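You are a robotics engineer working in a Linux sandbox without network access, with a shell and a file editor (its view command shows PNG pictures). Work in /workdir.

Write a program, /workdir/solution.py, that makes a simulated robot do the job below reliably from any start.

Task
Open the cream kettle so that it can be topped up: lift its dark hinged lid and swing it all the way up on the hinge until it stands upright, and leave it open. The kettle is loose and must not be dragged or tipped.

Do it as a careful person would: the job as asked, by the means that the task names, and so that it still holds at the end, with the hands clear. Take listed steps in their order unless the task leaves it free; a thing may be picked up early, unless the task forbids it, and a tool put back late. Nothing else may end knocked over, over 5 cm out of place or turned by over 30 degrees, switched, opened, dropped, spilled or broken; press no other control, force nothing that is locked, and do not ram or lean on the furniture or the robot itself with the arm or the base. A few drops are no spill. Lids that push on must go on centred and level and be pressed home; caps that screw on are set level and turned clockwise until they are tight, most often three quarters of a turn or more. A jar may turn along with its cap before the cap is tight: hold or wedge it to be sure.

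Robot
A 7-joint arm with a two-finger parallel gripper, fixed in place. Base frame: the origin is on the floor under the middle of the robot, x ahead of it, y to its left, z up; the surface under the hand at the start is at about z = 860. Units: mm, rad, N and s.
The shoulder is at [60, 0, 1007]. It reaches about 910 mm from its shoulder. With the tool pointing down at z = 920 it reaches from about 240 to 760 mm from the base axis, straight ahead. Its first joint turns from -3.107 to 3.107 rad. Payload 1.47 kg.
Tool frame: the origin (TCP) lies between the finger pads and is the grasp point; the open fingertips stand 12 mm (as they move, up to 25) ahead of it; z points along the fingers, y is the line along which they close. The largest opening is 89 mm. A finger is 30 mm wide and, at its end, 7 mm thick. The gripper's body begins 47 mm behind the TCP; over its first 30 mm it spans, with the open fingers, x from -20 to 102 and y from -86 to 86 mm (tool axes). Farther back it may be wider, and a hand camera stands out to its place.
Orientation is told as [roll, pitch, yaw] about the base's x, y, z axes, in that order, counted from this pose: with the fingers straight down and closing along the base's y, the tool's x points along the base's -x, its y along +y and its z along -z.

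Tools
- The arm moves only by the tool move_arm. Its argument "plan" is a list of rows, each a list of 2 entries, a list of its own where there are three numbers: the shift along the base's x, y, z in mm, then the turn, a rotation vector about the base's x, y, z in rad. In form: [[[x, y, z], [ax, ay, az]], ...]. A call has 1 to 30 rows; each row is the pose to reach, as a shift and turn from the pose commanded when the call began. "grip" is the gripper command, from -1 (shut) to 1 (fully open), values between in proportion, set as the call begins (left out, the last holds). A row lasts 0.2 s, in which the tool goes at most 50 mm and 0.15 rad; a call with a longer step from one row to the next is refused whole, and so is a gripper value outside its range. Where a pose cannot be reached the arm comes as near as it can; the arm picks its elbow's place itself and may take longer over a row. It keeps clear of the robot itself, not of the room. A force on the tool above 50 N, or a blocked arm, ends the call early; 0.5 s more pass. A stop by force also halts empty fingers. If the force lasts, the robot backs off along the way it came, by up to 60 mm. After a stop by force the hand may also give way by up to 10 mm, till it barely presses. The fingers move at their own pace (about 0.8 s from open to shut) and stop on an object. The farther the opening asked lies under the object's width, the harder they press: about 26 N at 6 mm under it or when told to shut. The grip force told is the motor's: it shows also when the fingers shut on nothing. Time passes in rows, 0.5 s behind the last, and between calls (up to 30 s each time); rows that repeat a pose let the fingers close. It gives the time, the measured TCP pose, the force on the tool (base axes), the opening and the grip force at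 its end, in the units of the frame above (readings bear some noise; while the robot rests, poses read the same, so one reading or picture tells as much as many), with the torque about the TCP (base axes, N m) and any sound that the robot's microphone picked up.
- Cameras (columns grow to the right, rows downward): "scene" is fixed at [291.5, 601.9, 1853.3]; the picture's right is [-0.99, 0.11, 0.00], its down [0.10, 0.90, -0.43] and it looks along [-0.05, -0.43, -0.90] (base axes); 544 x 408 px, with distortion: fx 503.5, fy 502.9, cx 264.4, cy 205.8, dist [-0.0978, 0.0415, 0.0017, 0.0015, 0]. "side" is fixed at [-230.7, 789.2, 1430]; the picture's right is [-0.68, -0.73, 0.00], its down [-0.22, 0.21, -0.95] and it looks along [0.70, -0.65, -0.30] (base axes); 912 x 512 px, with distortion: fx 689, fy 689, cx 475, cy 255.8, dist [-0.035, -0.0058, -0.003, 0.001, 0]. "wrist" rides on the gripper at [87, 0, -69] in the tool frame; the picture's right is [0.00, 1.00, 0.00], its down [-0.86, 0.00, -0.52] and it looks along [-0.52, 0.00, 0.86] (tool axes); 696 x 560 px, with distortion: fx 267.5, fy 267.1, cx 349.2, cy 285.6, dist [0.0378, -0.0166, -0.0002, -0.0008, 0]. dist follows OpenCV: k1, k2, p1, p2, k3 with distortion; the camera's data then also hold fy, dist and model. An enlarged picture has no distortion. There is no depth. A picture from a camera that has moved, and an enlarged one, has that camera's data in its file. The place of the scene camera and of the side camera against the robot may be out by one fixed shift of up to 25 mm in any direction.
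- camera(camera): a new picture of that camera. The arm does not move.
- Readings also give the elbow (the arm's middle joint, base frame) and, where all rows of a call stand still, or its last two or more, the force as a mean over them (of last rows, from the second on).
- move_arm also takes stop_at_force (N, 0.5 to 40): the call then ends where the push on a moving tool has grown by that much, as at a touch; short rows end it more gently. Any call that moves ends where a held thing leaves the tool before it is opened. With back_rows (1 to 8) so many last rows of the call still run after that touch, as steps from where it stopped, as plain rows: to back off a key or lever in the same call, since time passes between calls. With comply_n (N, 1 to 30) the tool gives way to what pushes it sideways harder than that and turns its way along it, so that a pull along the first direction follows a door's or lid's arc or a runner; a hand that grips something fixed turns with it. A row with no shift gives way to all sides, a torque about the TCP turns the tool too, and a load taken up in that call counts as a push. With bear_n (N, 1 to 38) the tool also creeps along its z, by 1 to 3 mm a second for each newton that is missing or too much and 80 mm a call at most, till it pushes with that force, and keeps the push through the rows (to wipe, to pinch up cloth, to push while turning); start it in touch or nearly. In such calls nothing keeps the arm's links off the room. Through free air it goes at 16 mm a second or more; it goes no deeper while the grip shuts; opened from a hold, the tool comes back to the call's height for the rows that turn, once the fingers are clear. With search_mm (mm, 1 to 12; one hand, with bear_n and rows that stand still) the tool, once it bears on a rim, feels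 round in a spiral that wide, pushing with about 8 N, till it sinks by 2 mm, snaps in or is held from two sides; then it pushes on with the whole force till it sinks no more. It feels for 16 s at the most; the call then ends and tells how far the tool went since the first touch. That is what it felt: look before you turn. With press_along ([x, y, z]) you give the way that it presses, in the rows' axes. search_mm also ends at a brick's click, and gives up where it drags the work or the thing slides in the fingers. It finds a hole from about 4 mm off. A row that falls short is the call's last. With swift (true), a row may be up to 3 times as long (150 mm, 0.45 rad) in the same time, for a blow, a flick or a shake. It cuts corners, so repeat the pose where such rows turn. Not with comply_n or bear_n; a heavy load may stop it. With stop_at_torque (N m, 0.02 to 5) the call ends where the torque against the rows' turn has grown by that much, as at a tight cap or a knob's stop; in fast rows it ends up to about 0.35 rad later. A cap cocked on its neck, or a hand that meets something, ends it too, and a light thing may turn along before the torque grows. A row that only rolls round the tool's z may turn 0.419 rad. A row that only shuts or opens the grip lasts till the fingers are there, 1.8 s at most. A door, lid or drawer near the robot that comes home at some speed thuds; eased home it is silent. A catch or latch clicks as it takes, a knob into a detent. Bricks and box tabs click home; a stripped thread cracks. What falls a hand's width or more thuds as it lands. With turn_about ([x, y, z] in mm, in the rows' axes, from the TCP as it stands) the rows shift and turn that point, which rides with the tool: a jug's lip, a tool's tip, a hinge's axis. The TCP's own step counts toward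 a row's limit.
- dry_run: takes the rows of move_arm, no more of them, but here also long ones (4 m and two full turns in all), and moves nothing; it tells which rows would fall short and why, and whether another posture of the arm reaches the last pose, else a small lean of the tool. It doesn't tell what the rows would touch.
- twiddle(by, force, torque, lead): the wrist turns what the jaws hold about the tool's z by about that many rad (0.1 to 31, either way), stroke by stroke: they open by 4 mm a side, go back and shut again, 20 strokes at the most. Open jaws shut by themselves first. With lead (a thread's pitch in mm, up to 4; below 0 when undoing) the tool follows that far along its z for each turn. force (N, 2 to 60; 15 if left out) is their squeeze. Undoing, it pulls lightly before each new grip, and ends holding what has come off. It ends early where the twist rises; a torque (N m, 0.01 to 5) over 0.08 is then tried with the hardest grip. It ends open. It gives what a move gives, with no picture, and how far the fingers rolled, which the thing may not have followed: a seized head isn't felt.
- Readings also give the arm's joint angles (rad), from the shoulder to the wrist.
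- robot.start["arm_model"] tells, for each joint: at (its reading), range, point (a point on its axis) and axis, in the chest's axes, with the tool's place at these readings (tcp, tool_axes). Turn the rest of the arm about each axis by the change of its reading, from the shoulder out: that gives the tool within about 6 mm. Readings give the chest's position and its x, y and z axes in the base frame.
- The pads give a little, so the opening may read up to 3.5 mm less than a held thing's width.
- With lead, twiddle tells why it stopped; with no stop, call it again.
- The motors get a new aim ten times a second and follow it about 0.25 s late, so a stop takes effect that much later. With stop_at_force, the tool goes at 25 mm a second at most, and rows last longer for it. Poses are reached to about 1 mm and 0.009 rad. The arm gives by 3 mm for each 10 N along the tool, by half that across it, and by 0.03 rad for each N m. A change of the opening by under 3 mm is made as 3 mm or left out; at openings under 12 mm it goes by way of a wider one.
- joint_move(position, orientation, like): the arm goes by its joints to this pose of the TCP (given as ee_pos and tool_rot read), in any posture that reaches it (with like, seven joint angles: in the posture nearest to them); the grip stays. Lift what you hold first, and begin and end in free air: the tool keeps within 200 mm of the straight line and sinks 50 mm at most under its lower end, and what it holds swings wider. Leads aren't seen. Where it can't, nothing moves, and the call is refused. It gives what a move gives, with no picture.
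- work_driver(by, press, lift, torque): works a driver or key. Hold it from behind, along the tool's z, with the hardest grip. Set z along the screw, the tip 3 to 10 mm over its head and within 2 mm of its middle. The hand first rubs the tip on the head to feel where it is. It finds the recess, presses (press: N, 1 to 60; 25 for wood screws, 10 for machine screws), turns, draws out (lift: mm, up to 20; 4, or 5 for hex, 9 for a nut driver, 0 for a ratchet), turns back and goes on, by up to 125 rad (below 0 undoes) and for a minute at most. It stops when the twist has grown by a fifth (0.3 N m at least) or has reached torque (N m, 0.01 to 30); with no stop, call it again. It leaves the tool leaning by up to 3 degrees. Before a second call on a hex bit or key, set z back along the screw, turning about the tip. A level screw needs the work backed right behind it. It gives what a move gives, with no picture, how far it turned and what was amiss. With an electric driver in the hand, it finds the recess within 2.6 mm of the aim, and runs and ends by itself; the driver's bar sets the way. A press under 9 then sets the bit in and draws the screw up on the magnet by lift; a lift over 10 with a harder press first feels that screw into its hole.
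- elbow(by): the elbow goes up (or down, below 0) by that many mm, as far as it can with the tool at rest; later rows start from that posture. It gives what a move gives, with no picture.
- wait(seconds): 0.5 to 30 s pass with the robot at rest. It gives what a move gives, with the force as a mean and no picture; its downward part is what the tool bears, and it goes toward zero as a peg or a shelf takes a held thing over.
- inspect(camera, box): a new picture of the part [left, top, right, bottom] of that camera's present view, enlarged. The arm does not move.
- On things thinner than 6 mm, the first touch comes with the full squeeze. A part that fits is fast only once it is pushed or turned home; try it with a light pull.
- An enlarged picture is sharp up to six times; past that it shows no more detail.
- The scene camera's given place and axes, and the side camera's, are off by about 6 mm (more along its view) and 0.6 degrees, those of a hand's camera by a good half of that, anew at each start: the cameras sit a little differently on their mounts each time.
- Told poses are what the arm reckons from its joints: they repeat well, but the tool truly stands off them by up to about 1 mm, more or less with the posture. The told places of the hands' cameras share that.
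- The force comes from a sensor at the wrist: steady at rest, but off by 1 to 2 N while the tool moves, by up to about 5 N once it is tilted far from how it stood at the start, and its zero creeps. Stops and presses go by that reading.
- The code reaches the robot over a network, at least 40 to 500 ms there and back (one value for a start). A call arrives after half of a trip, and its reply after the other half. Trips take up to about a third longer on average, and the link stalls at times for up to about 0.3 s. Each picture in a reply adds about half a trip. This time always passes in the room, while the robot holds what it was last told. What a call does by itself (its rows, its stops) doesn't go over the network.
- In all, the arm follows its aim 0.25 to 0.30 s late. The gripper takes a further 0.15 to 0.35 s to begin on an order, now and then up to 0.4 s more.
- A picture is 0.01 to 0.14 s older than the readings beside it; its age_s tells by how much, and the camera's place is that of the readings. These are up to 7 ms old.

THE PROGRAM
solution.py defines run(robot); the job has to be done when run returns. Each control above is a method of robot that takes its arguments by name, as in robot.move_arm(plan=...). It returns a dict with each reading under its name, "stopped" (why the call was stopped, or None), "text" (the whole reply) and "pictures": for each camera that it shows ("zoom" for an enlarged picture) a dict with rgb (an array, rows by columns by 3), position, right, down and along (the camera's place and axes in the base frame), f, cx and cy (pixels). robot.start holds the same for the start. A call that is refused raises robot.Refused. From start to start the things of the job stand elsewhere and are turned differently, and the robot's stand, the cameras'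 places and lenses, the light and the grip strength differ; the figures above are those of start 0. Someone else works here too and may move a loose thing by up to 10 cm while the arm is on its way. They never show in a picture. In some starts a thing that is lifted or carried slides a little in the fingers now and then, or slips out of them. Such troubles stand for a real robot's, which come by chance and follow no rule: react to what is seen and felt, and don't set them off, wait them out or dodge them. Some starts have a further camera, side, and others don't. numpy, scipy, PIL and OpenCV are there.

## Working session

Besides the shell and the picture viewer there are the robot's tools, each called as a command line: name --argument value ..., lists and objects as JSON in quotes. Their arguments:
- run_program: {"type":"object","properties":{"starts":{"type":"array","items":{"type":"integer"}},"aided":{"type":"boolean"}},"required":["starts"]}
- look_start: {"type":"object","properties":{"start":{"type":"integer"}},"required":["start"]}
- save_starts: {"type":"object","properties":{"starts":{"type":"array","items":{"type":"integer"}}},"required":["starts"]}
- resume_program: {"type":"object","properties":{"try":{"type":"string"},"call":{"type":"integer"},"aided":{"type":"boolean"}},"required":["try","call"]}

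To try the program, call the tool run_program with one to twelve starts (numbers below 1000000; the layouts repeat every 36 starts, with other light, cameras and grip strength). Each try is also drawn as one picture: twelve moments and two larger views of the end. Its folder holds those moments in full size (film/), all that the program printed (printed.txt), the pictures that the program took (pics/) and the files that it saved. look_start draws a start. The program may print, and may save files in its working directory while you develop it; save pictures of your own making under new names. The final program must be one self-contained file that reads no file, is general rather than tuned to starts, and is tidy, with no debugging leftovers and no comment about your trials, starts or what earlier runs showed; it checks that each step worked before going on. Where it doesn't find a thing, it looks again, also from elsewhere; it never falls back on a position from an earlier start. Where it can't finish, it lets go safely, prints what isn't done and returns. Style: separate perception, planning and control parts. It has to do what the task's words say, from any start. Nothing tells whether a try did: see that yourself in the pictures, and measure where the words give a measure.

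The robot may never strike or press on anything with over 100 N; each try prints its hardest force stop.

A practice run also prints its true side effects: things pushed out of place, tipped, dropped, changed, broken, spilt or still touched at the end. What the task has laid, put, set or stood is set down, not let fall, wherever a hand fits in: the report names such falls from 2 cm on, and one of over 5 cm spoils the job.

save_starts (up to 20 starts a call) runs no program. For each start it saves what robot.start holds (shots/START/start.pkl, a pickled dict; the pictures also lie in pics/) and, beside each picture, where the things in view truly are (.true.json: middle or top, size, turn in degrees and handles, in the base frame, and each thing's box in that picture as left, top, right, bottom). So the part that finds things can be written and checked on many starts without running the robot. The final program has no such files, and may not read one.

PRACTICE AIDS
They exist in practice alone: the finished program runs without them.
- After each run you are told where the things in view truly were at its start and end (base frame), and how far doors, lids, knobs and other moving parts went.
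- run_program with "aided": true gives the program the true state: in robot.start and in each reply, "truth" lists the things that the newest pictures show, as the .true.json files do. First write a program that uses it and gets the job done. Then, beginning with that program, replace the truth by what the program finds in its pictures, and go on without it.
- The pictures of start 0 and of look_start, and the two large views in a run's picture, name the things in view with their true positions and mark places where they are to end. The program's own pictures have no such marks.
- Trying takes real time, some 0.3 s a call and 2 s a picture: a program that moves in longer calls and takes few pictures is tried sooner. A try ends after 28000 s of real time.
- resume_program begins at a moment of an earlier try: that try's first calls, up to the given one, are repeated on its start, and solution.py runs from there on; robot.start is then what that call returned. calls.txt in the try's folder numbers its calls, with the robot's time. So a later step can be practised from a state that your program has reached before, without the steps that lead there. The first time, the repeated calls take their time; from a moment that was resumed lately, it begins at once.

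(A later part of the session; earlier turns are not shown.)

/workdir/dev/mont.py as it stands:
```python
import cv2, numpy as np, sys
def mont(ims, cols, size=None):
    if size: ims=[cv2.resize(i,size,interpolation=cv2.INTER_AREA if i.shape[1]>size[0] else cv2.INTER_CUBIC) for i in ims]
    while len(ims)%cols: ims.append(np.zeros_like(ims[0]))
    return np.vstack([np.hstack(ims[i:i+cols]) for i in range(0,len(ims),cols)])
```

View /workdir/dev/m0.png

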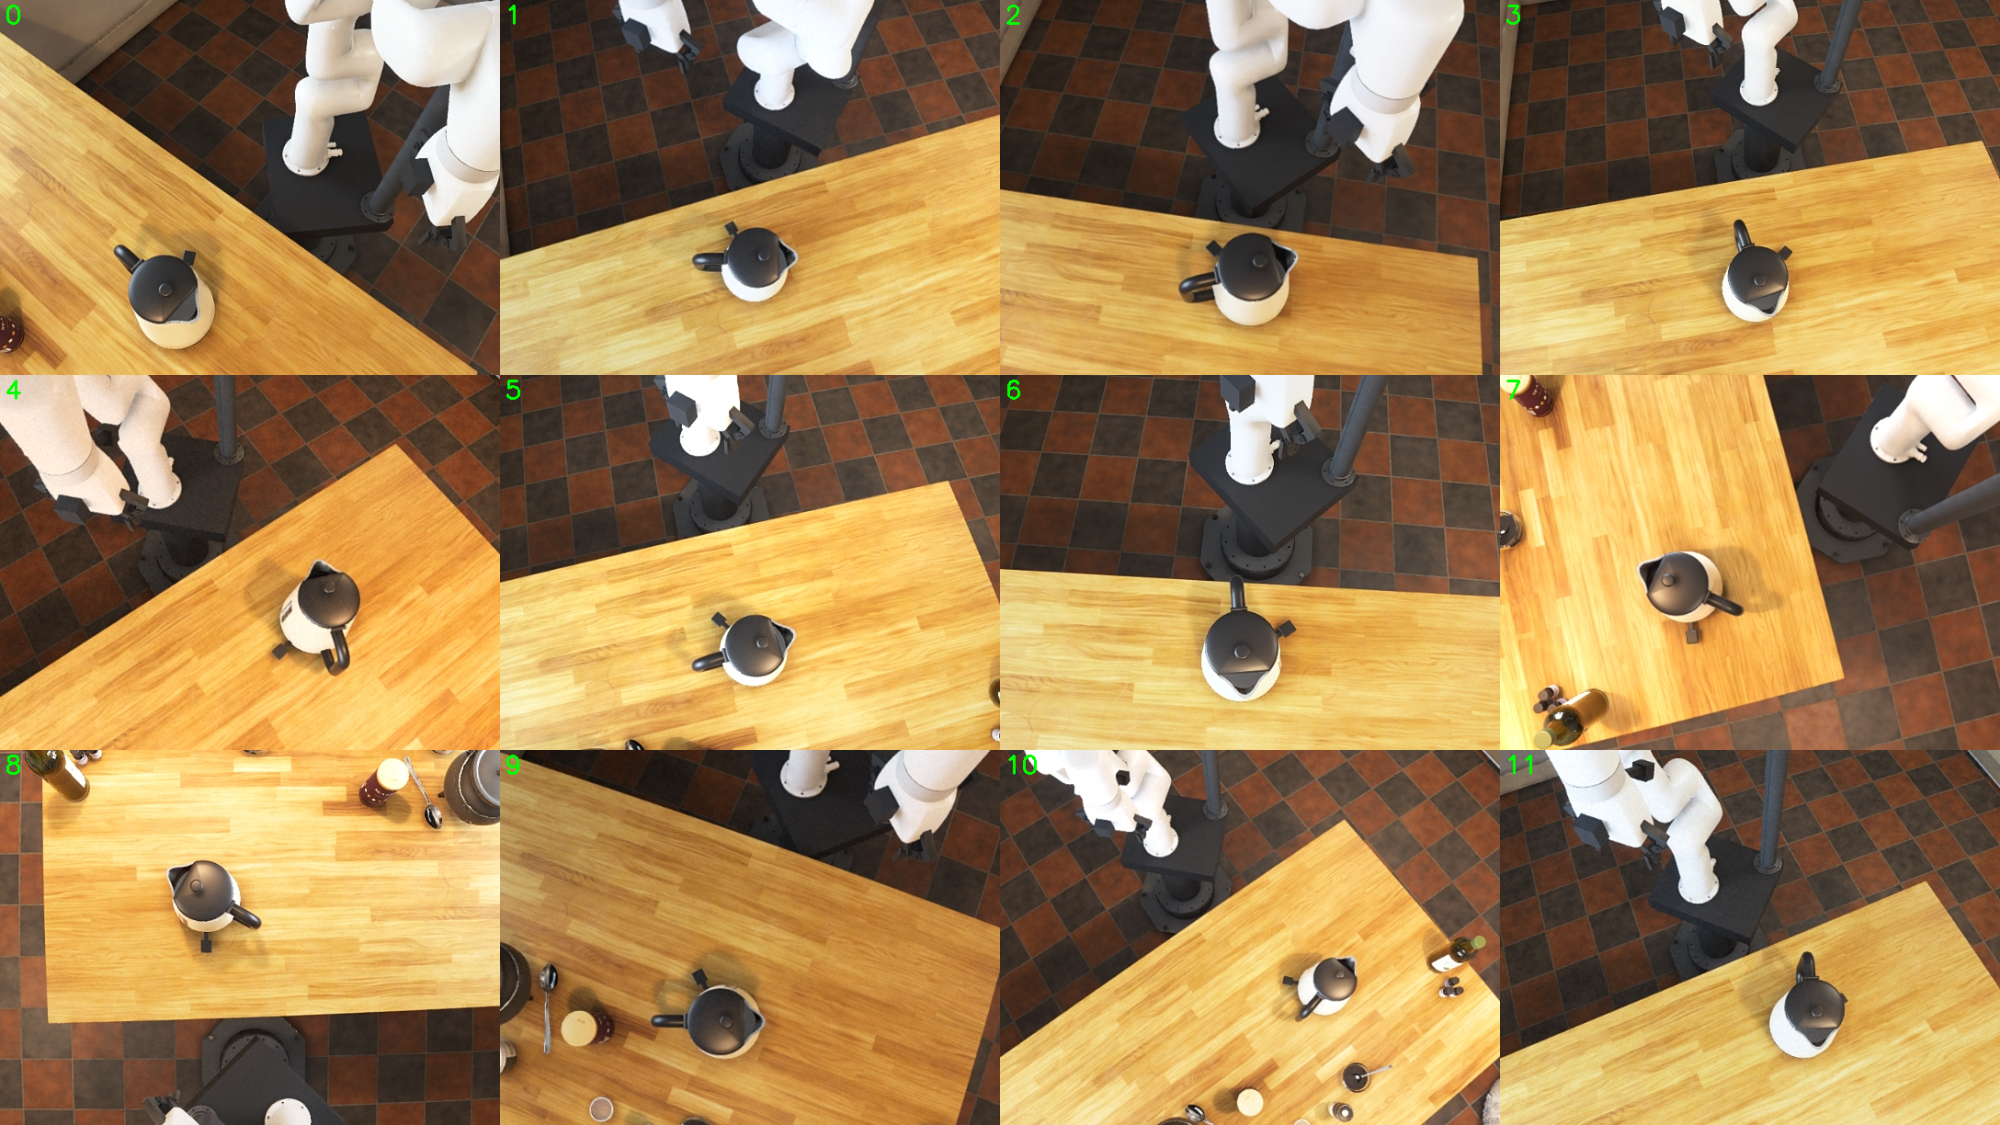

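View /workdir/dev/m1.png

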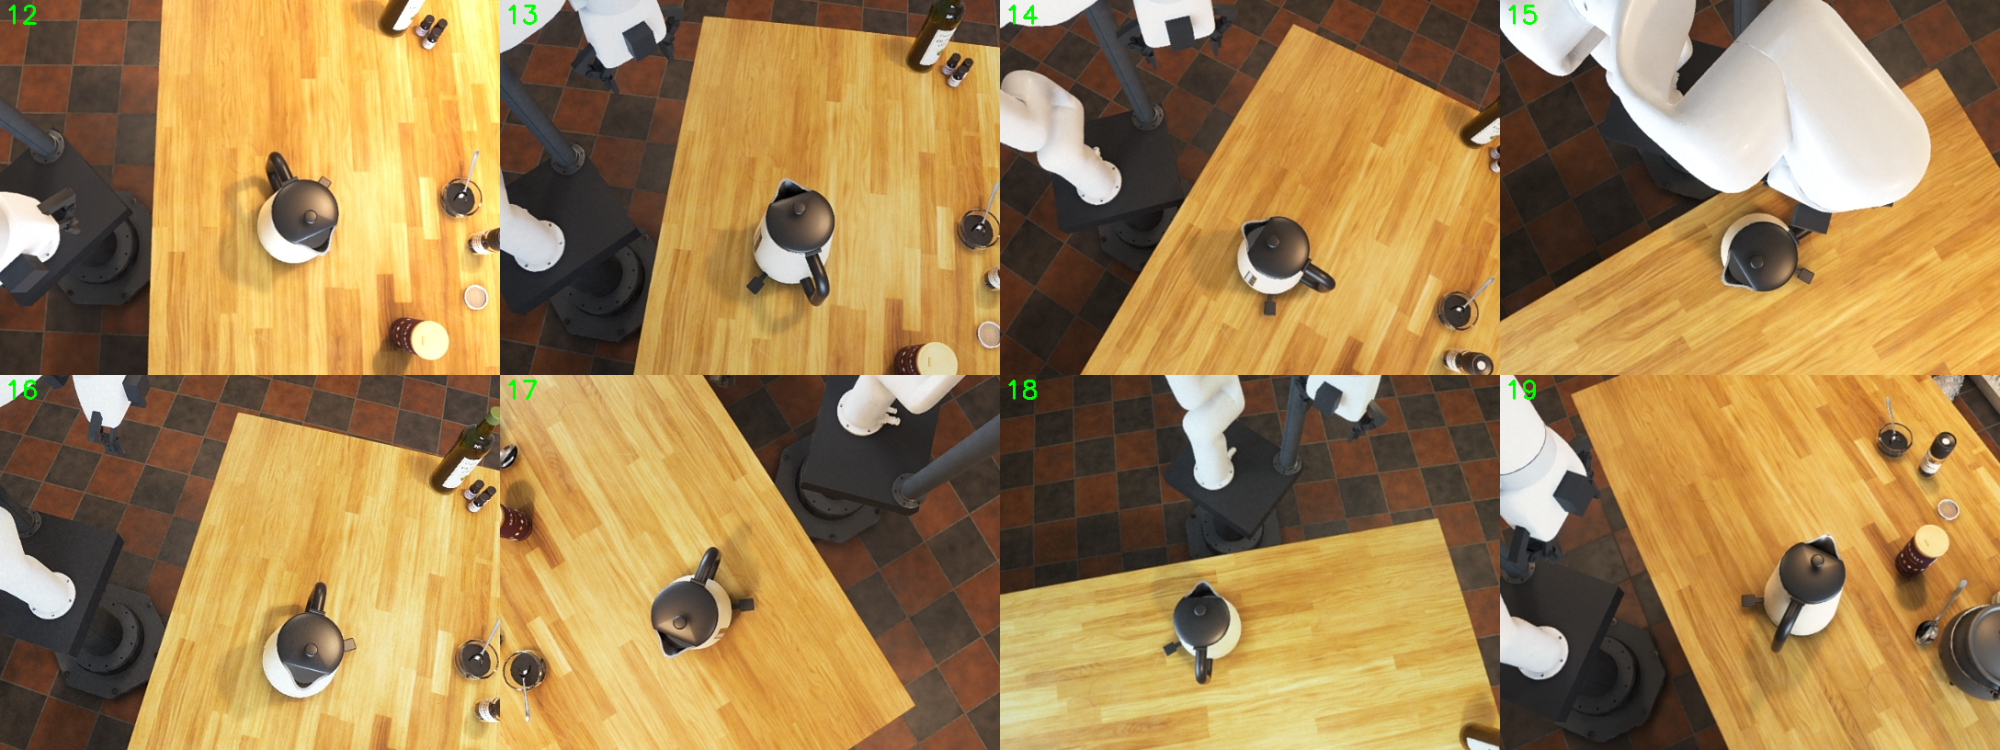

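```bash
cd /workdir; cat > dev/common.py <<'E'
import pickle, json, glob, os, numpy as np
def load(i):
    d=pickle.load(open(f'/workdir/shots/{i}/start.pkl','rb'))
    T={}
    for f in glob.glob(f'/workdir/shots/{i}/pics/*.true.json'):
        for t in json.load(open(f))['things']: T[t['name']]=t
    return d,T
def starts(): return sorted(int(s) for s in os.listdir('/workdir/shots'))
E
cd dev; python3 -c "
from common import *
for i in starts():
    d,T=load(i)
    l=T['kettle lid'];k=np.array(l['handles'][0]);p=np.array(l['pivot'])
    b=np.degrees(np.arctan2(k[1],k[0]-60))
    print(i,list(d['pictures']),d['ee_pos'],d['tool_rot'],'knob',k,'r %.0f'%np.hypot(k[0]-60,k[1]),'rel %.0f'%((T['kettle']['yaw']-b+180)%360-180),'L %.1f'%np.hypot(*(k-p)[:2]),d['chest position'],d['joint angles'], T['kettle']['foot_top_z'])
"
```

```text
0 ['scene', 'wrist', 'side'] [18.9, 379.2, 1248.1] [0.002, 0.0, 0.0] knob [ 403.  418. 1082.] r 541 rel -97 L 74.3 [0.2, 0.2, 1007.0] [1.672, -0.143, 0.005, 1.363, 0.0, 1.92, -1.464] [860.0, 1056.0]
1 ['scene', 'wrist', 'side'] [379.2, -97.8, 1247.5] [0.0, 0.0, 0.0] knob [ 581.  225. 1082.] r 568 rel -83 L 74.3 [0.0, -0.0, 1007.0] [-2.107, -0.829, 0.745, 1.436, 0.698, 2.25, 2.077] [860.0, 1056.0]
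2 ['scene', 'wrist', 'side'] [111.0, 375.5, 1247.9] [0.0, 0.0, 0.0] knob [ 285.  399. 1082.] r 458 rel -82 L 73.7 [-0.0, 0.2, 1006.9] [1.422, -0.152, 0.01, 1.374, 0.002, 1.92, -1.709] [860.0, 1056.0]
3 ['scene', 'wrist', 'side'] [363.6, 46.8, 1247.9] [0.0, 0.0, 0.0] knob [ 620.  384. 1082.] r 679 rel -159 L 74.6 [0.1, -0.0, 1007.0] [1.492, -0.648, -0.672, 1.548, -0.445, 2.084, -2.445] [860.0, 1056.0]
4 ['scene', 'wrist', 'side'] [380.6, 92.8, 1247.9] [0.0, 0.0, 0.0] knob [ 372.  476. 1082.] r 569 rel -33 L 74.7 [0.2, -0.0, 1007.1] [1.562, -0.529, -0.744, 1.489, -0.391, 2.026, -2.429] [860.0, 1056.0]
5 ['scene', 'wrist', 'side'] [305.2, 245.4, 1278.3] [0.0, -0.003, 0.002] knob [ 524.  501. 1082.] r 683 rel -87 L 73.9 [-0.1, 0.1, 1007.0] [0.702, -0.188, 0.066, 1.302, 0.01, 2.025, -2.37] [860.0, 1056.0]
6 ['scene', 'wrist', 'side'] [235.6, 216.8, 1301.9] [0.0, 0.0, 0.002] knob [ 426.  399. 1082.] r 541 rel -173 L 74.4 [-0.1, 0.3, 1007.1] [0.846, -0.332, 0.026, 1.342, 0.01, 2.131, -2.267] [860.0, 1056.0]
7 ['scene', 'wrist', 'side'] [297.5, 119.2, 1268.7] [0.0, 0.0, 0.0] knob [ 307.  612. 1082.] r 660 rel 120 L 73.7 [-0.0, -0.0, 1007.1] [1.204, -0.525, -0.382, 1.555, -0.215, 2.07, -2.375] [860.0, 1056.0]
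8 ['scene', 'wrist', 'side'] [65.8, 313.7, 1247.4] [0.0, 0.0, 0.0] knob [ 327.  581. 1082.] r 639 rel -140 L 74.5 [-0.1, -0.2, 1007.1] [1.534, -0.361, 0.012, 1.567, 0.005, 1.937, -1.595] [860.0, 1056.0]
9 ['scene', 'wrist', 'side'] [151.0, 361.2, 1247.1] [0.0, 0.0, 0.002] knob [ 492.  531. 1082.] r 685 rel -74 L 75.2 [-0.1, -0.0, 1007.1] [1.302, -0.175, 0.017, 1.398, 0.003, 1.918, -1.822] [860.0, 1056.0]
10 ['scene', 'wrist', 'side'] [314.2, 60.7, 1312.2] [0.0, 0.0, 0.002] knob [ 506.  641. 1082.] r 781 rel -87 L 74.1 [0.0, -0.1, 1007.0] [1.473, -0.525, -0.572, 1.288, -0.365, 2.272, -2.421] [860.0, 1056.0]
11 ['scene', 'wrist', 'side'] [314.9, 59.9, 1309.7] [0.0, 0.0, 0.0] knob [ 386.  442. 1082.] r 549 rel 150 L 74.7 [0.1, -0.1, 1007.1] [1.473, -0.536, -0.572, 1.304, -0.368, 2.265, -2.416] [860.0, 1056.0]
12 ['scene', 'wrist', 'side'] [290.2, 136.2, 1294.7] [0.0, 0.0, 0.002] knob [ 490.  453. 1082.] r 625 rel 114 L 74.3 [-0.2, -0.0, 1007.0] [1.15, -0.428, -0.339, 1.408, -0.164, 2.133, -2.389] [860.0, 1056.0]
13 ['scene', 'wrist', 'side'] [145.5, 361.6, 1246.9] [-0.004, 0.0, 0.002] knob [ 427.  462. 1082.] r 590 rel -70 L 74.6 [0.0, 0.0, 1007.0] [1.314, -0.175, 0.019, 1.398, 0.002, 1.922, -1.808] [860.0, 1056.0]
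14 ['scene', 'wrist', 'side'] [94.9, 305.9, 1288.8] [0.0, 0.0, 0.0] knob [ 386.  383. 1082.] r 503 rel -8 L 73.7 [-0.0, 0.0, 1006.8] [1.408, -0.283, 0.033, 1.351, 0.01, 2.073, -1.696] [860.0, 1056.0]
15 ['scene', 'wrist', 'side'] [211.6, 329.5, 1278.6] [0.0, 0.0, 0.002] knob [ 330.  309. 1082.] r 410 rel 89 L 75.1 [0.0, -0.1, 1007.1] [1.073, -0.131, 0.056, 1.244, 0.007, 2.028, -2.011] [860.0, 1056.0]
16 ['scene', 'wrist', 'side'] [318.4, 228.4, 1247.6] [0.0, 0.0, 0.0] knob [ 707.  -13. 1082.] r 647 rel 93 L 74.0 [-0.1, 0.1, 1007.0] [0.717, -0.265, 0.003, 1.484, 0.002, 1.923, -2.419] [860.0, 1056.0]
17 ['scene', 'wrist', 'side'] [340.0, 193.6, 1247.4] [0.0, 0.001, 0.0] knob [ 331.  598. 1082.] r 657 rel -164 L 73.7 [-0.1, 0.1, 1007.2] [0.953, -0.29, -0.251, 1.494, -0.075, 1.929, -2.456] [860.0, 1056.0]
18 ['scene', 'wrist', 'side'] [64.1, 313.9, 1282.5] [0.002, 0.002, 0.002] knob [ 449.  299. 1082.] r 491 rel -2 L 75.2 [0.1, 0.0, 1007.0] [1.503, -0.283, 0.037, 1.375, 0.012, 2.046, -1.599] [860.0, 1056.0]
19 ['scene', 'wrist', 'side'] [275.3, 163.6, 1306.2] [0.0, 0.0, 0.002] knob [ 594.  311. 1082.] r 618 rel -127 L 73.6 [-0.0, -0.1, 1007.0] [0.89, -0.351, -0.141, 1.335, -0.058, 2.154, -2.419] [860.0, 1056.0]
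20 ['scene', 'wrist', 'side'] [45.7, 317.3, 1248.0] [0.0, 0.0, 0.0] knob [ 376.  360. 1082.] r 479 rel 97 L 74.1 [-0.1, 0.0, 1007.0] [1.609, -0.349, 0.005, 1.557, 0.002, 1.934, -1.527] [860.0, 1056.0]
21 ['scene', 'wrist', 'side'] [337.1, 198.9, 1247.5] [0.0, 0.0, 0.0] knob [ 598.  288. 1082.] r 610 rel -99 L 74.0 [-0.1, -0.1, 1007.1] [1.005, -0.291, -0.274, 1.492, -0.084, 1.929, -2.429] [860.0, 1056.0]
22 ['scene', 'wrist', 'side'] [20.9, 319.7, 1273.2] [0.0, 0.0, 0.0] knob [ 363.  565. 1082.] r 641 rel 163 L 74.2 [0.0, -0.0, 1007.0] [2.14, -0.298, -0.307, 1.405, -0.099, 2.019, -1.339] [860.0, 1056.0]
23 ['scene', 'wrist', 'side'] [297.2, 119.5, 1247.7] [0.0, 0.0, 0.0] knob [ 655.  176. 1082.] r 620 rel -175 L 74.1 [-0.0, -0.0, 1007.2] [1.134, -0.562, -0.347, 1.662, -0.201, 2.007, -2.389] [860.0, 1056.0]
36 ['scene', 'wrist', 'side'] [335.6, 255.9, 1247.9] [0.0, 0.0, 0.001] knob [ 403.  418. 1082.] r 541 rel -97 L 74.3 [0.0, 0.2, 1007.0] [0.745, -0.161, 0.002, 1.382, 0.0, 1.92, -2.395] [860.0, 1056.0]
37 ['scene', 'wrist', 'side'] [320.6, 224.7, 1293.4] [0.002, -0.002, 0.004] knob [ 580.  225. 1082.] r 567 rel -83 L 74.8 [-0.0, 0.0, 1007.0] [0.707, -0.155, 0.003, 1.215, 0.0, 2.08, -2.435] [860.0, 1056.0]
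38 ['scene', 'wrist', 'side'] [317.7, 228.2, 1293.1] [0.002, 0.0, 0.002] knob [ 285.  399. 1082.] r 458 rel -82 L 73.7 [0.0, 0.3, 1007.1] [0.768, -0.154, -0.035, 1.213, -0.005, 2.08, -2.412] [860.0, 1056.0]
39 ['scene', 'wrist', 'side'] [427.6, -37.6, 1248.0] [0.0, 0.0, 0.002] knob [ 620.  384. 1082.] r 679 rel -159 L 73.8 [0.0, 0.0, 1007.0] [-1.887, -0.691, 0.906, 1.347, 0.648, 2.157, 2.428] [860.0, 1056.0]
40 ['scene', 'wrist', 'side'] [266.9, 177.2, 1318.2] [0.0, 0.0, 0.0] knob [ 372.  476. 1082.] r 569 rel -33 L 74.7 [-0.0, 0.1, 1006.8] [0.808, -0.302, -0.061, 1.25, -0.023, 2.194, -2.405] [860.0, 1056.0]
41 ['scene', 'wrist', 'side'] [22.7, 319.5, 1247.9] [0.0, 0.0, 0.0] knob [ 524.  501. 1082.] r 683 rel -87 L 73.9 [0.1, 0.1, 1007.0] [1.679, -0.337, 0.005, 1.545, 0.002, 1.932, -1.457] [860.0, 1056.0]
42 ['scene', 'wrist', 'side'] [120.2, 296.9, 1304.4] [0.0, 0.0, 0.002] knob [ 426.  399. 1082.] r 541 rel -173 L 74.4 [-0.1, -0.1, 1007.0] [1.37, -0.251, 0.0, 1.264, 0.0, 2.131, -1.773] [860.0, 1056.0]
43 ['scene', 'wrist', 'side'] [234.9, 313.2, 1247.8] [0.0, 0.0, 0.0] knob [ 307.  612. 1082.] r 660 rel 120 L 73.7 [0.1, -0.1, 1007.1] [1.056, -0.22, 0.003, 1.442, 0.002, 1.92, -2.08] [860.0, 1056.0]
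44 ['scene', 'wrist', 'side'] [313.1, 215.8, 1277.5] [0.002, -0.003, 0.002] knob [ 327.  581. 1082.] r 639 rel -140 L 74.5 [0.0, -0.1, 1007.0] [0.625, -0.239, 0.058, 1.356, 0.016, 2.021, -2.454] [860.0, 1056.0]
45 ['scene', 'wrist', 'side'] [358.8, 156.4, 1247.9] [0.0, 0.0, 0.0] knob [ 492.  531. 1082.] r 685 rel -74 L 75.2 [0.0, 0.0, 1006.9] [1.351, -0.377, -0.579, 1.496, -0.22, 1.957, -2.421] [860.0, 1056.0]
46 ['scene', 'wrist', 'side'] [10.8, 320.2, 1247.6] [0.0, 0.0, 0.002] knob [ 506.  641. 1082.] r 781 rel -87 L 74.1 [-0.1, -0.0, 1006.9] [2.04, -0.342, -0.215, 1.539, -0.077, 1.936, -1.332] [860.0, 1056.0]
47 ['scene', 'wrist', 'side'] [318.8, 33.5, 1281.1] [0.0, 0.0, 0.002] knob [ 386.  442. 1082.] r 549 rel 150 L 74.7 [0.1, 0.0, 1007.1] [1.566, -0.71, -0.567, 1.459, -0.468, 2.253, -2.335] [860.0, 1056.0]
48 ['scene', 'wrist', 'side'] [72.3, 312.1, 1279.0] [-0.002, 0.002, 0.005] knob [ 490.  453. 1082.] r 625 rel 114 L 74.3 [0.0, -0.2, 1007.1] [1.496, -0.293, 0.023, 1.398, 0.009, 2.039, -1.623] [860.0, 1056.0]
49 ['scene', 'wrist', 'side'] [184.6, 261.8, 1326.0] [0.0, -0.002, 0.002] knob [ 428.  462. 1082.] r 591 rel -69 L 73.7 [0.1, 0.1, 1007.0] [1.045, -0.22, 0.058, 1.143, 0.014, 2.218, -2.033] [860.0, 1056.0]
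50 ['scene', 'wrist', 'side'] [117.2, 373.4, 1247.2] [0.0, 0.0, 0.002] knob [ 386.  383. 1082.] r 503 rel -8 L 73.7 [-0.1, -0.0, 1007.0] [1.401, -0.157, 0.014, 1.381, 0.002, 1.918, -1.726] [860.0, 1056.0]
51 ['scene', 'wrist', 'side'] [122.5, 371.8, 1248.1] [0.002, 0.0, 0.0] knob [ 330.  309. 1082.] r 410 rel 89 L 74.4 [0.1, -0.0, 1007.2] [1.353, -0.159, 0.042, 1.379, 0.007, 1.92, -1.744] [860.0, 1056.0]
```

```bash
cd /workdir; cat > solution.py <<'E'
import numpy as np, pickle
from scipy.spatial.transform import Rotation as Rot
R0=np.diag([-1.,1,-1])
def rpy(R): return Rot.from_matrix(R@R0.T).as_euler('xyz').tolist()
def run(robot):
    T={t['name']:t for t in robot.start['truth']}
    print(T)
    k=np.array(T['kettle lid']['handles'][0]);p=np.array(T['kettle lid']['pivot'])
    log=[]
    def proj(c,P):
        d=P-c['position']; z=d@c['along']; return c['cx']+c['f']*(d@c['right'])/z, c['cy']+c['f']*(d@c['down'])/z
    for cam in ['side','scene']:
        u,v=proj(robot.start['pictures'][cam],k)
        r=robot.inspect(camera=cam,box=[int(u-76),int(v-30),int(u+76),int(v+56)]); log.append(r); print(r['text'])
    b=np.arctan2(k[1],k[0]-60)
    for dy in [0,np.pi/2,-np.pi/2]:
      for tilt,dist in [(0,120),(0,40),(0.8,70)]:
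        R=Rot.from_euler('z',b-np.pi+dy).as_matrix()@R0@Rot.from_euler('y',-tilt).as_matrix()
        pos=k-R[:,2]*dist+np.array([0,0,15 if tilt else 0])
        try:
            r=robot.joint_move(position=(pos+[0,0,80]).tolist(),orientation=rpy(R))
            print(r['text'])
            r=robot.move_arm(plan=[[[0,0,-40],[0,0,0]],[[0,0,-80],[0,0,0]],[[0,0,-80],[0,0,0]]])
            print(r['text'], list(r), list(r['pictures']))
            r=robot.camera(camera='wrist'); log.append(r)
            u,v=proj(r['pictures']['wrist'],k)
            r=robot.inspect(camera='wrist',box=[int(u-150),int(v-120),int(u+150),int(v+120)]); log.append(r)
            r=robot.move_arm(plan=[[[0,0,40],[0,0,0]],[[0,0,80],[0,0,0]]])
        except robot.Refused as e: print('refused',e)
    pickle.dump(log,open('log.pkl','wb'))
E
```

```text
(no output)
```

run_program --starts '[0]' --aided true

```text
start 0: the program ran to its end; ended at 38 s after 31 calls; force stops 0; side effects: none; picture: runs/003_start0/film.png
truly, at the start (base frame, mm): kettle lid middle [414.0, 407.0, 1059.0], turned to -0.0 degrees (shut 0.0, open 82.0); kettle middle [433.0, 386.0, 958.0], turned -46.0 degrees
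truly, at the end (base frame, mm): kettle lid middle [414.0, 407.0, 1059.0], turned to -0.0 degrees (shut 0.0, open 82.0); kettle middle [433.0, 386.0, 958.0], turned -46.0 degrees; kettle switch middle [380.0, 302.0, 882.0], turned to -0.0 degrees (shut 0.0, open 14.0); salt drum lid middle [765.0, 432.0, 996.0], turned -57.0 degrees; salt drum middle [765.0, 432.0, 928.0], turned -57.0 degrees
truly, parts that move: kettle lid turns from 0 (shut) to 82 (open) degrees: -0 at the start, -0 to -0 on the way, -0 at the end; kettle switch turns from 0 (shut) to 14 (open) degrees: -0 at the start, -0 to -0 on the way, -0 at the end
45, -0.215, 1.122, -0.675, 1.845, -1.316]
elbow: [92.0, 170.0, 1248.9]
joints allow a turn about the tool's z of: [4.538, -1.745]
chest position: [0.2, 0.2, 1007.0]
chest axes: [[1.0, 0.0, 0.0], [0.0, 1.0, 0.0], [0.0, 0.0, 1.0]] ['stopped', 'text', 'time', 'ee_pos', 'tool_rot', 'force', 'moment', 'grip_width', 'finger_force', 'joint angles', 'elbow', "joints allow a turn about the tool's z of", 'chest position', 'chest axes', 'truth', 'pictures'] []
refused it found no way there; nothing moved
time: 26.0
ee_pos: [403.3, 418.2, 1203.0]
tool_rot: [0.004, -0.002, 2.456]
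force: [-0.6, 0.0, 0.5]
moment: [-0.01, -0.09, 0.0]
grip_width: 88.7
finger_force: 0.2
joint angles: [1.056, 0.506, -0.377, 0.663, 0.197, 1.998, 1.491]
elbow: [168.0, 151.1, 1240.0]
chest position: [0.2, 0.1, 1007.0]
chest axes: [[1.0, 0.0, 0.0001], [0.0, 1.0, 0.0001], [-0.0001, -0.0001, 1.0]]
time: 27.5
ee_pos: [402.3, 417.5, 1121.6]
tool_rot: [0.002, 0.0, 2.456]
force: [-0.1, 0.3, -0.1]
moment: [-0.05, -0.02, 0.0]
grip_width: 88.7
finger_force: 0.0
joint angles: [1.185, 0.272, -0.382, 1.272, 0.099, 1.616, 1.506]
elbow: [125.0, 109.2, 1275.9]
joints allow a turn about the tool's z of: [1.571, -4.538]
chest position: [0.2, 0.2, 1007.0]
chest axes: [[1.0, 0.0, 0.0], [0.0, 1.0, 0.0], [0.0, 0.0, 1.0]] ['stopped', 'text', 'time', 'ee_pos', 'tool_rot', 'force', 'moment', 'grip_width', 'finger_force', 'joint angles', 'elbow', "joints allow a turn about the tool's z of", 'chest position', 'chest axes', 'truth', 'pictures'] []
time: 32.6
ee_pos: [441.9, 386.3, 1225.7]
tool_rot: [0.004, -0.803, 2.453]
force: [-0.3, 0.1, -0.1]
moment: [-0.02, -0.05, -0.04]
grip_width: 88.7
finger_force: 0.1
joint angles: [0.346, 0.721, 0.3, 0.471, 0.679, 2.121, 1.609]
elbow: [272.0, 93.0, 1194.2]
chest position: [0.2, 0.2, 1007.0]
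chest axes: [[1.0, 0.0, 0.0], [0.0, 1.0, 0.0], [0.0, 0.0, 1.0]]
time: 35.0
ee_pos: [442.3, 386.7, 1146.1]
tool_rot: [0.003, -0.801, 2.452]
force: [-0.4, 0.3, -0.1]
moment: [-0.04, -0.06, -0.04]
grip_width: 88.7
finger_force: 0.0
joint angles: [0.3, 0.454, 0.244, 1.11, 0.665, 1.845, 1.326]
elbow: [222.9, 64.0, 1248.1]
joints allow a turn about the tool's z of: [1.745, -4.538]
chest position: [0.2, 0.2, 1007.0]
chest axes: [[1.0, 0.0, 0.0], [0.0, 1.0, 0.0], [0.0, 0.0, 1.0]] ['stopped', 'text', 'time', 'ee_pos', 'tool_rot', 'force', 'moment', 'grip_width', 'finger_force', 'joint angles', 'elbow', "joints allow a turn about the tool's z of", 'chest position', 'chest axes', 'truth', 'pictures'] []
```

```bash
cd /workdir/runs/003_start0; ls . pics film; cat calls.txt | cut -c1-200; head -c 2500 printed.txt; cat pics/*zoom.json | head -c 1500
```

```text
.:
calls.txt
film
film.png
log.pkl
pics
printed.txt
solution.py

film:
00_0s.png
01_6s.png
02_6s.png
03_11s.png
04_11s.png
05_17s.png
06_17s.png
07_26s.png
08_26s.png
09_33s.png
10_33s.png
11_38s.png

pics:
000_scene.json
000_scene.png
000_side.json
000_side.png
000_wrist.json
000_wrist.png
001_zoom.json
001_zoom.png
002_zoom.json
002_zoom.png
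007_wrist.json
007_wrist.png
008_zoom.json
008_zoom.png
015_wrist.json
015_wrist.png
016_zoom.json
016_zoom.png
021_wrist.json
021_wrist.png
022_zoom.json
022_zoom.png
028_wrist.json
028_wrist.png
029_zoom.json
029_zoom.png
034_wrist.json
034_wrist.png
035_zoom.json
035_zoom.png
1 0.2 s inspect
2 0.8 s inspect
3 4.1 s joint_move
4 5.6 s move_arm
5 6.0 s camera
6 6.5 s inspect
7 8.0 s move_arm
8 11.5 s joint_move
9 13.0 s move_arm
10 13.3 s camera
11 13.8 s inspect
12 15.3 s move_arm
13 17.2 s joint_move
14 18.7 s move_arm
15 19.1 s camera
16 19.6 s inspect
17 21.1 s move_arm
18 26.0 s joint_move
19 27.5 s move_arm
20 27.9 s camera
21 28.4 s inspect
22 29.9 s move_arm
23 32.6 s joint_move
24 35.0 s move_arm
25 35.3 s camera
26 35.9 s inspect
27 37.4 s move_arm
{'kettle lid': {'name': 'kettle lid', 'centre': [414.0, 407.0, 1059.0], 'handles': [[403.0, 418.0, 1082.0]], 'moves': 'turns', 'axis': [0.73, 0.69, 0.0], 'pivot': [454.0, 364.0, 1059.0], 'now': -0.0, 'shut_open': [0.0, 82.0]}, 'kettle': {'name': 'kettle', 'centre': [433.0, 386.0, 958.0], 'size': [219.0, 156.0, 196.0], 'yaw': -46.0, 'tilt': 0, 'foot_top_z': [860.0, 1056.0], 'handles': [[498.0, 318.0, 973.0]]}}
5.88 times; it has an f, cx and cy of its own
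3.50 times; it has an f, cx and cy of its own
refused it found no way there; nothing moved
time: 4.1
ee_pos: [403.3, 417.7, 1201.2]
tool_rot: [0.002, 0.002, -2.259]
force: [-0.2, 0.4, -0.1]
moment: [-0.05, -0.03, 0.0]
grip_width: 88.7
finger_force: 0.0
joint angles: [0.977, 0.463, -0.185, 0.721, 0.087, 1.962, -0.038]
elbow: [167.0, 140.9, 1246.0]
chest position: [0.2, 0.2, 1007.0]
chest axes: [[1.0, -0.0001, 0.0], [0.0001, 1.0, 0.0], [0.0, 0.0, 1.0]]
time: 5.6
ee_pos: [402.2, 417.5, 1121.4]
tool_rot: [0.002, 0.0, -2.257]
force: [-0.3, 0.3, 0.1]
moment: [-0.05, -0.03, -0.01]
grip_width: 88.7
finger_force: 0.1
joint angles: [1.025, 0.257, -0.176, 1.278, 0.044, 1.609, -0.03]
elbow: [133.0, 102.1, 1277.1]
joints allow a turn about the tool's z of: [3.142, -3.142]
chest position: [0.2, 0.2, 1007.0]
chest axes: [[1.0, 0.0, 0.0], [0.0, 1.0, 0.0], [0.0, 0.0, 1.0]] ['stopped', 'text', 'time', 'ee_pos', 'tool_rot', 'force', 'moment', 'grip_width', 'finger_force', 'joint angles', 'elbow', "joints allow a turn about the tool's z of", 'chest position', 'chest axes', 'truth', 'pictures'] []
refused it found no way there; nothing moved
refused it found no way there; nothing moved
time: 11.5
ee_pos: [402.7, 418.3, 1203.2]
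tool_rot: [0.004, -0.002, -0.688]
force: [0.0, -0.3, 0.8]
moment: [0.05, 0.01, 0.0]
grip_width: 88.7
finger_force: 0.3
joint angles: [0.785, 0.468, 0.201, 0.71, -0.099, 1.965, -1.529]
elbow: [179.0, 133.0, 1245.0]
chest position: [0.2, 0.2, 1007.0]
chest axes: [[1.0, 0.0, 0.0], [0.0, 1.0, 0.0], [0.0, 0.0, 1.0]]
time: 13.0
ee_pos: [402.8, 417.7, 1121.7]
tool_rot: [0.002, -0.002, -0.689]
force: [-0.4, 0.4, -0.1]
moment: [-0.05, -0.06, 0.0]
grip_width: 88.7
finger_force: 0.0
joint angles: [0.716, 0.26, 0.211, 1.274, -0.056, 1.613, -1.532]
elbow: [147.0, 90.1, 1277.0]
joints allow a turn about the tool's z of: [4.712, -1.571]
chest position: [0.2, 0.2, 1007.0]
chest axes: [[1.0, 0.0, 0.0], [0.0, 1.0, 0.0], [0.0, 0.0, 1.0]] ['stopped', 'text', 'time', 'ee_pos', 'tool_rot', 'force', 'moment', 'grip_width', 'fi{"position": [-230.7, 789.2, 1430.0], "right": [-0.6841, -0.7294, 0.0], "down": [-0.2204, 0.2067, -0.9533], "along": [0.6953, -0.6521, -0.3021], "f": 4050.0, "cx": 1302.1, "cy": -413.5, "age_s": 0.132}{"position": [291.5, 601.9, 1853.3], "right": [-0.9941, 0.1083, 0.0], "down": [0.0977, 0.8973, -0.4305], "along": [-0.0466, -0.428, -0.9026], "f": 1762.6, "cx": 580.6, "cy": -254.3, "age_s": 0.13}{"position": [457.7, 485.2, 1191.2], "right": [0.7746, -0.6325, 0.0006], "down": [-0.5425, -0.6639, 0.5146], "along": [-0.3252, -0.399, -0.8574], "f": 627.0, "cx": 347.9, "cy": 201.5, "age_s": 0.124}{"position": [336.1, 473.5, 1191.3], "right": [0.6353, 0.7722, 0.0026], "down": [0.6597, -0.5445, 0.518], "along": [0.4015, -0.3274, -0.8553], "f": 627.0, "cx": 350.1, "cy": 201.5, "age_s": 0.122}{"position": [279.0, 520.0, 1132.1], "right": [0.6318, 0.7751, -0.0003], "down": [0.1763, -0.1433, 0.9738], "along": [0.7549, -0.6153, -0.2271], "f": 626.9, "cx": 350.2, "cy": 325.9, "age_s": 0.143}{"position":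 [469.8, 363.5, 1191.5], "right": [-0.6325, -0.7746, -0.0003], "down": [-0.6629, 0.541, 0.5175], "along": [-0.4007, 0.3276, -0.8557], "f": 627.0, "cx": 347.9, "cy": 206.1, "age_s": 0.128}{"position": [527.6, 317.4, 1132.1], "right": [-0.6332, -0.7741, 0.0022], "down": [-0.1708, 0.1425, 0.9749], "along": [-0.755, 0.6169, -0.2224], "f": 626.9, "cx": 345.6, "cy": 330.5, "age_s": 0.137}
```

View /workdir/runs/003_start0/film.png

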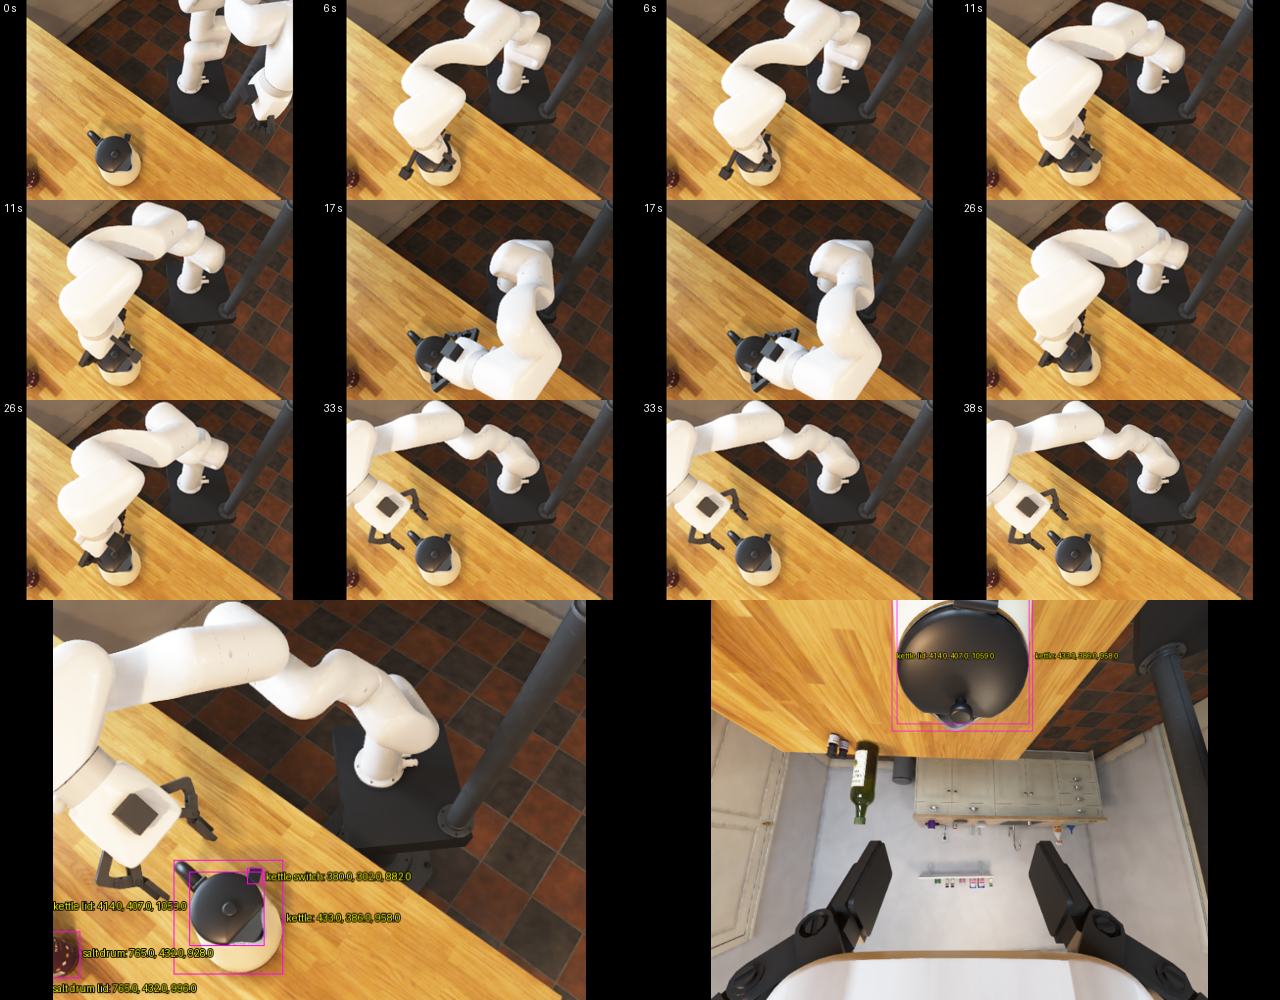

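```bash
cd /workdir/dev; python3 -c "
from mont import *
p='../runs/003_start0/pics/'
ims=[cv2.imread(p+n+'.png') for n in ['007_wrist','008_zoom','016_zoom','022_zoom','029_zoom','035_zoom']]
print([i.shape for i in ims])
cv2.imwrite('m0.png',mont(ims,3,(696,560)))
"
```

```text
[(560, 696, 3), (562, 696, 3), (562, 696, 3), (562, 696, 3), (562, 696, 3), (562, 696, 3)]
```

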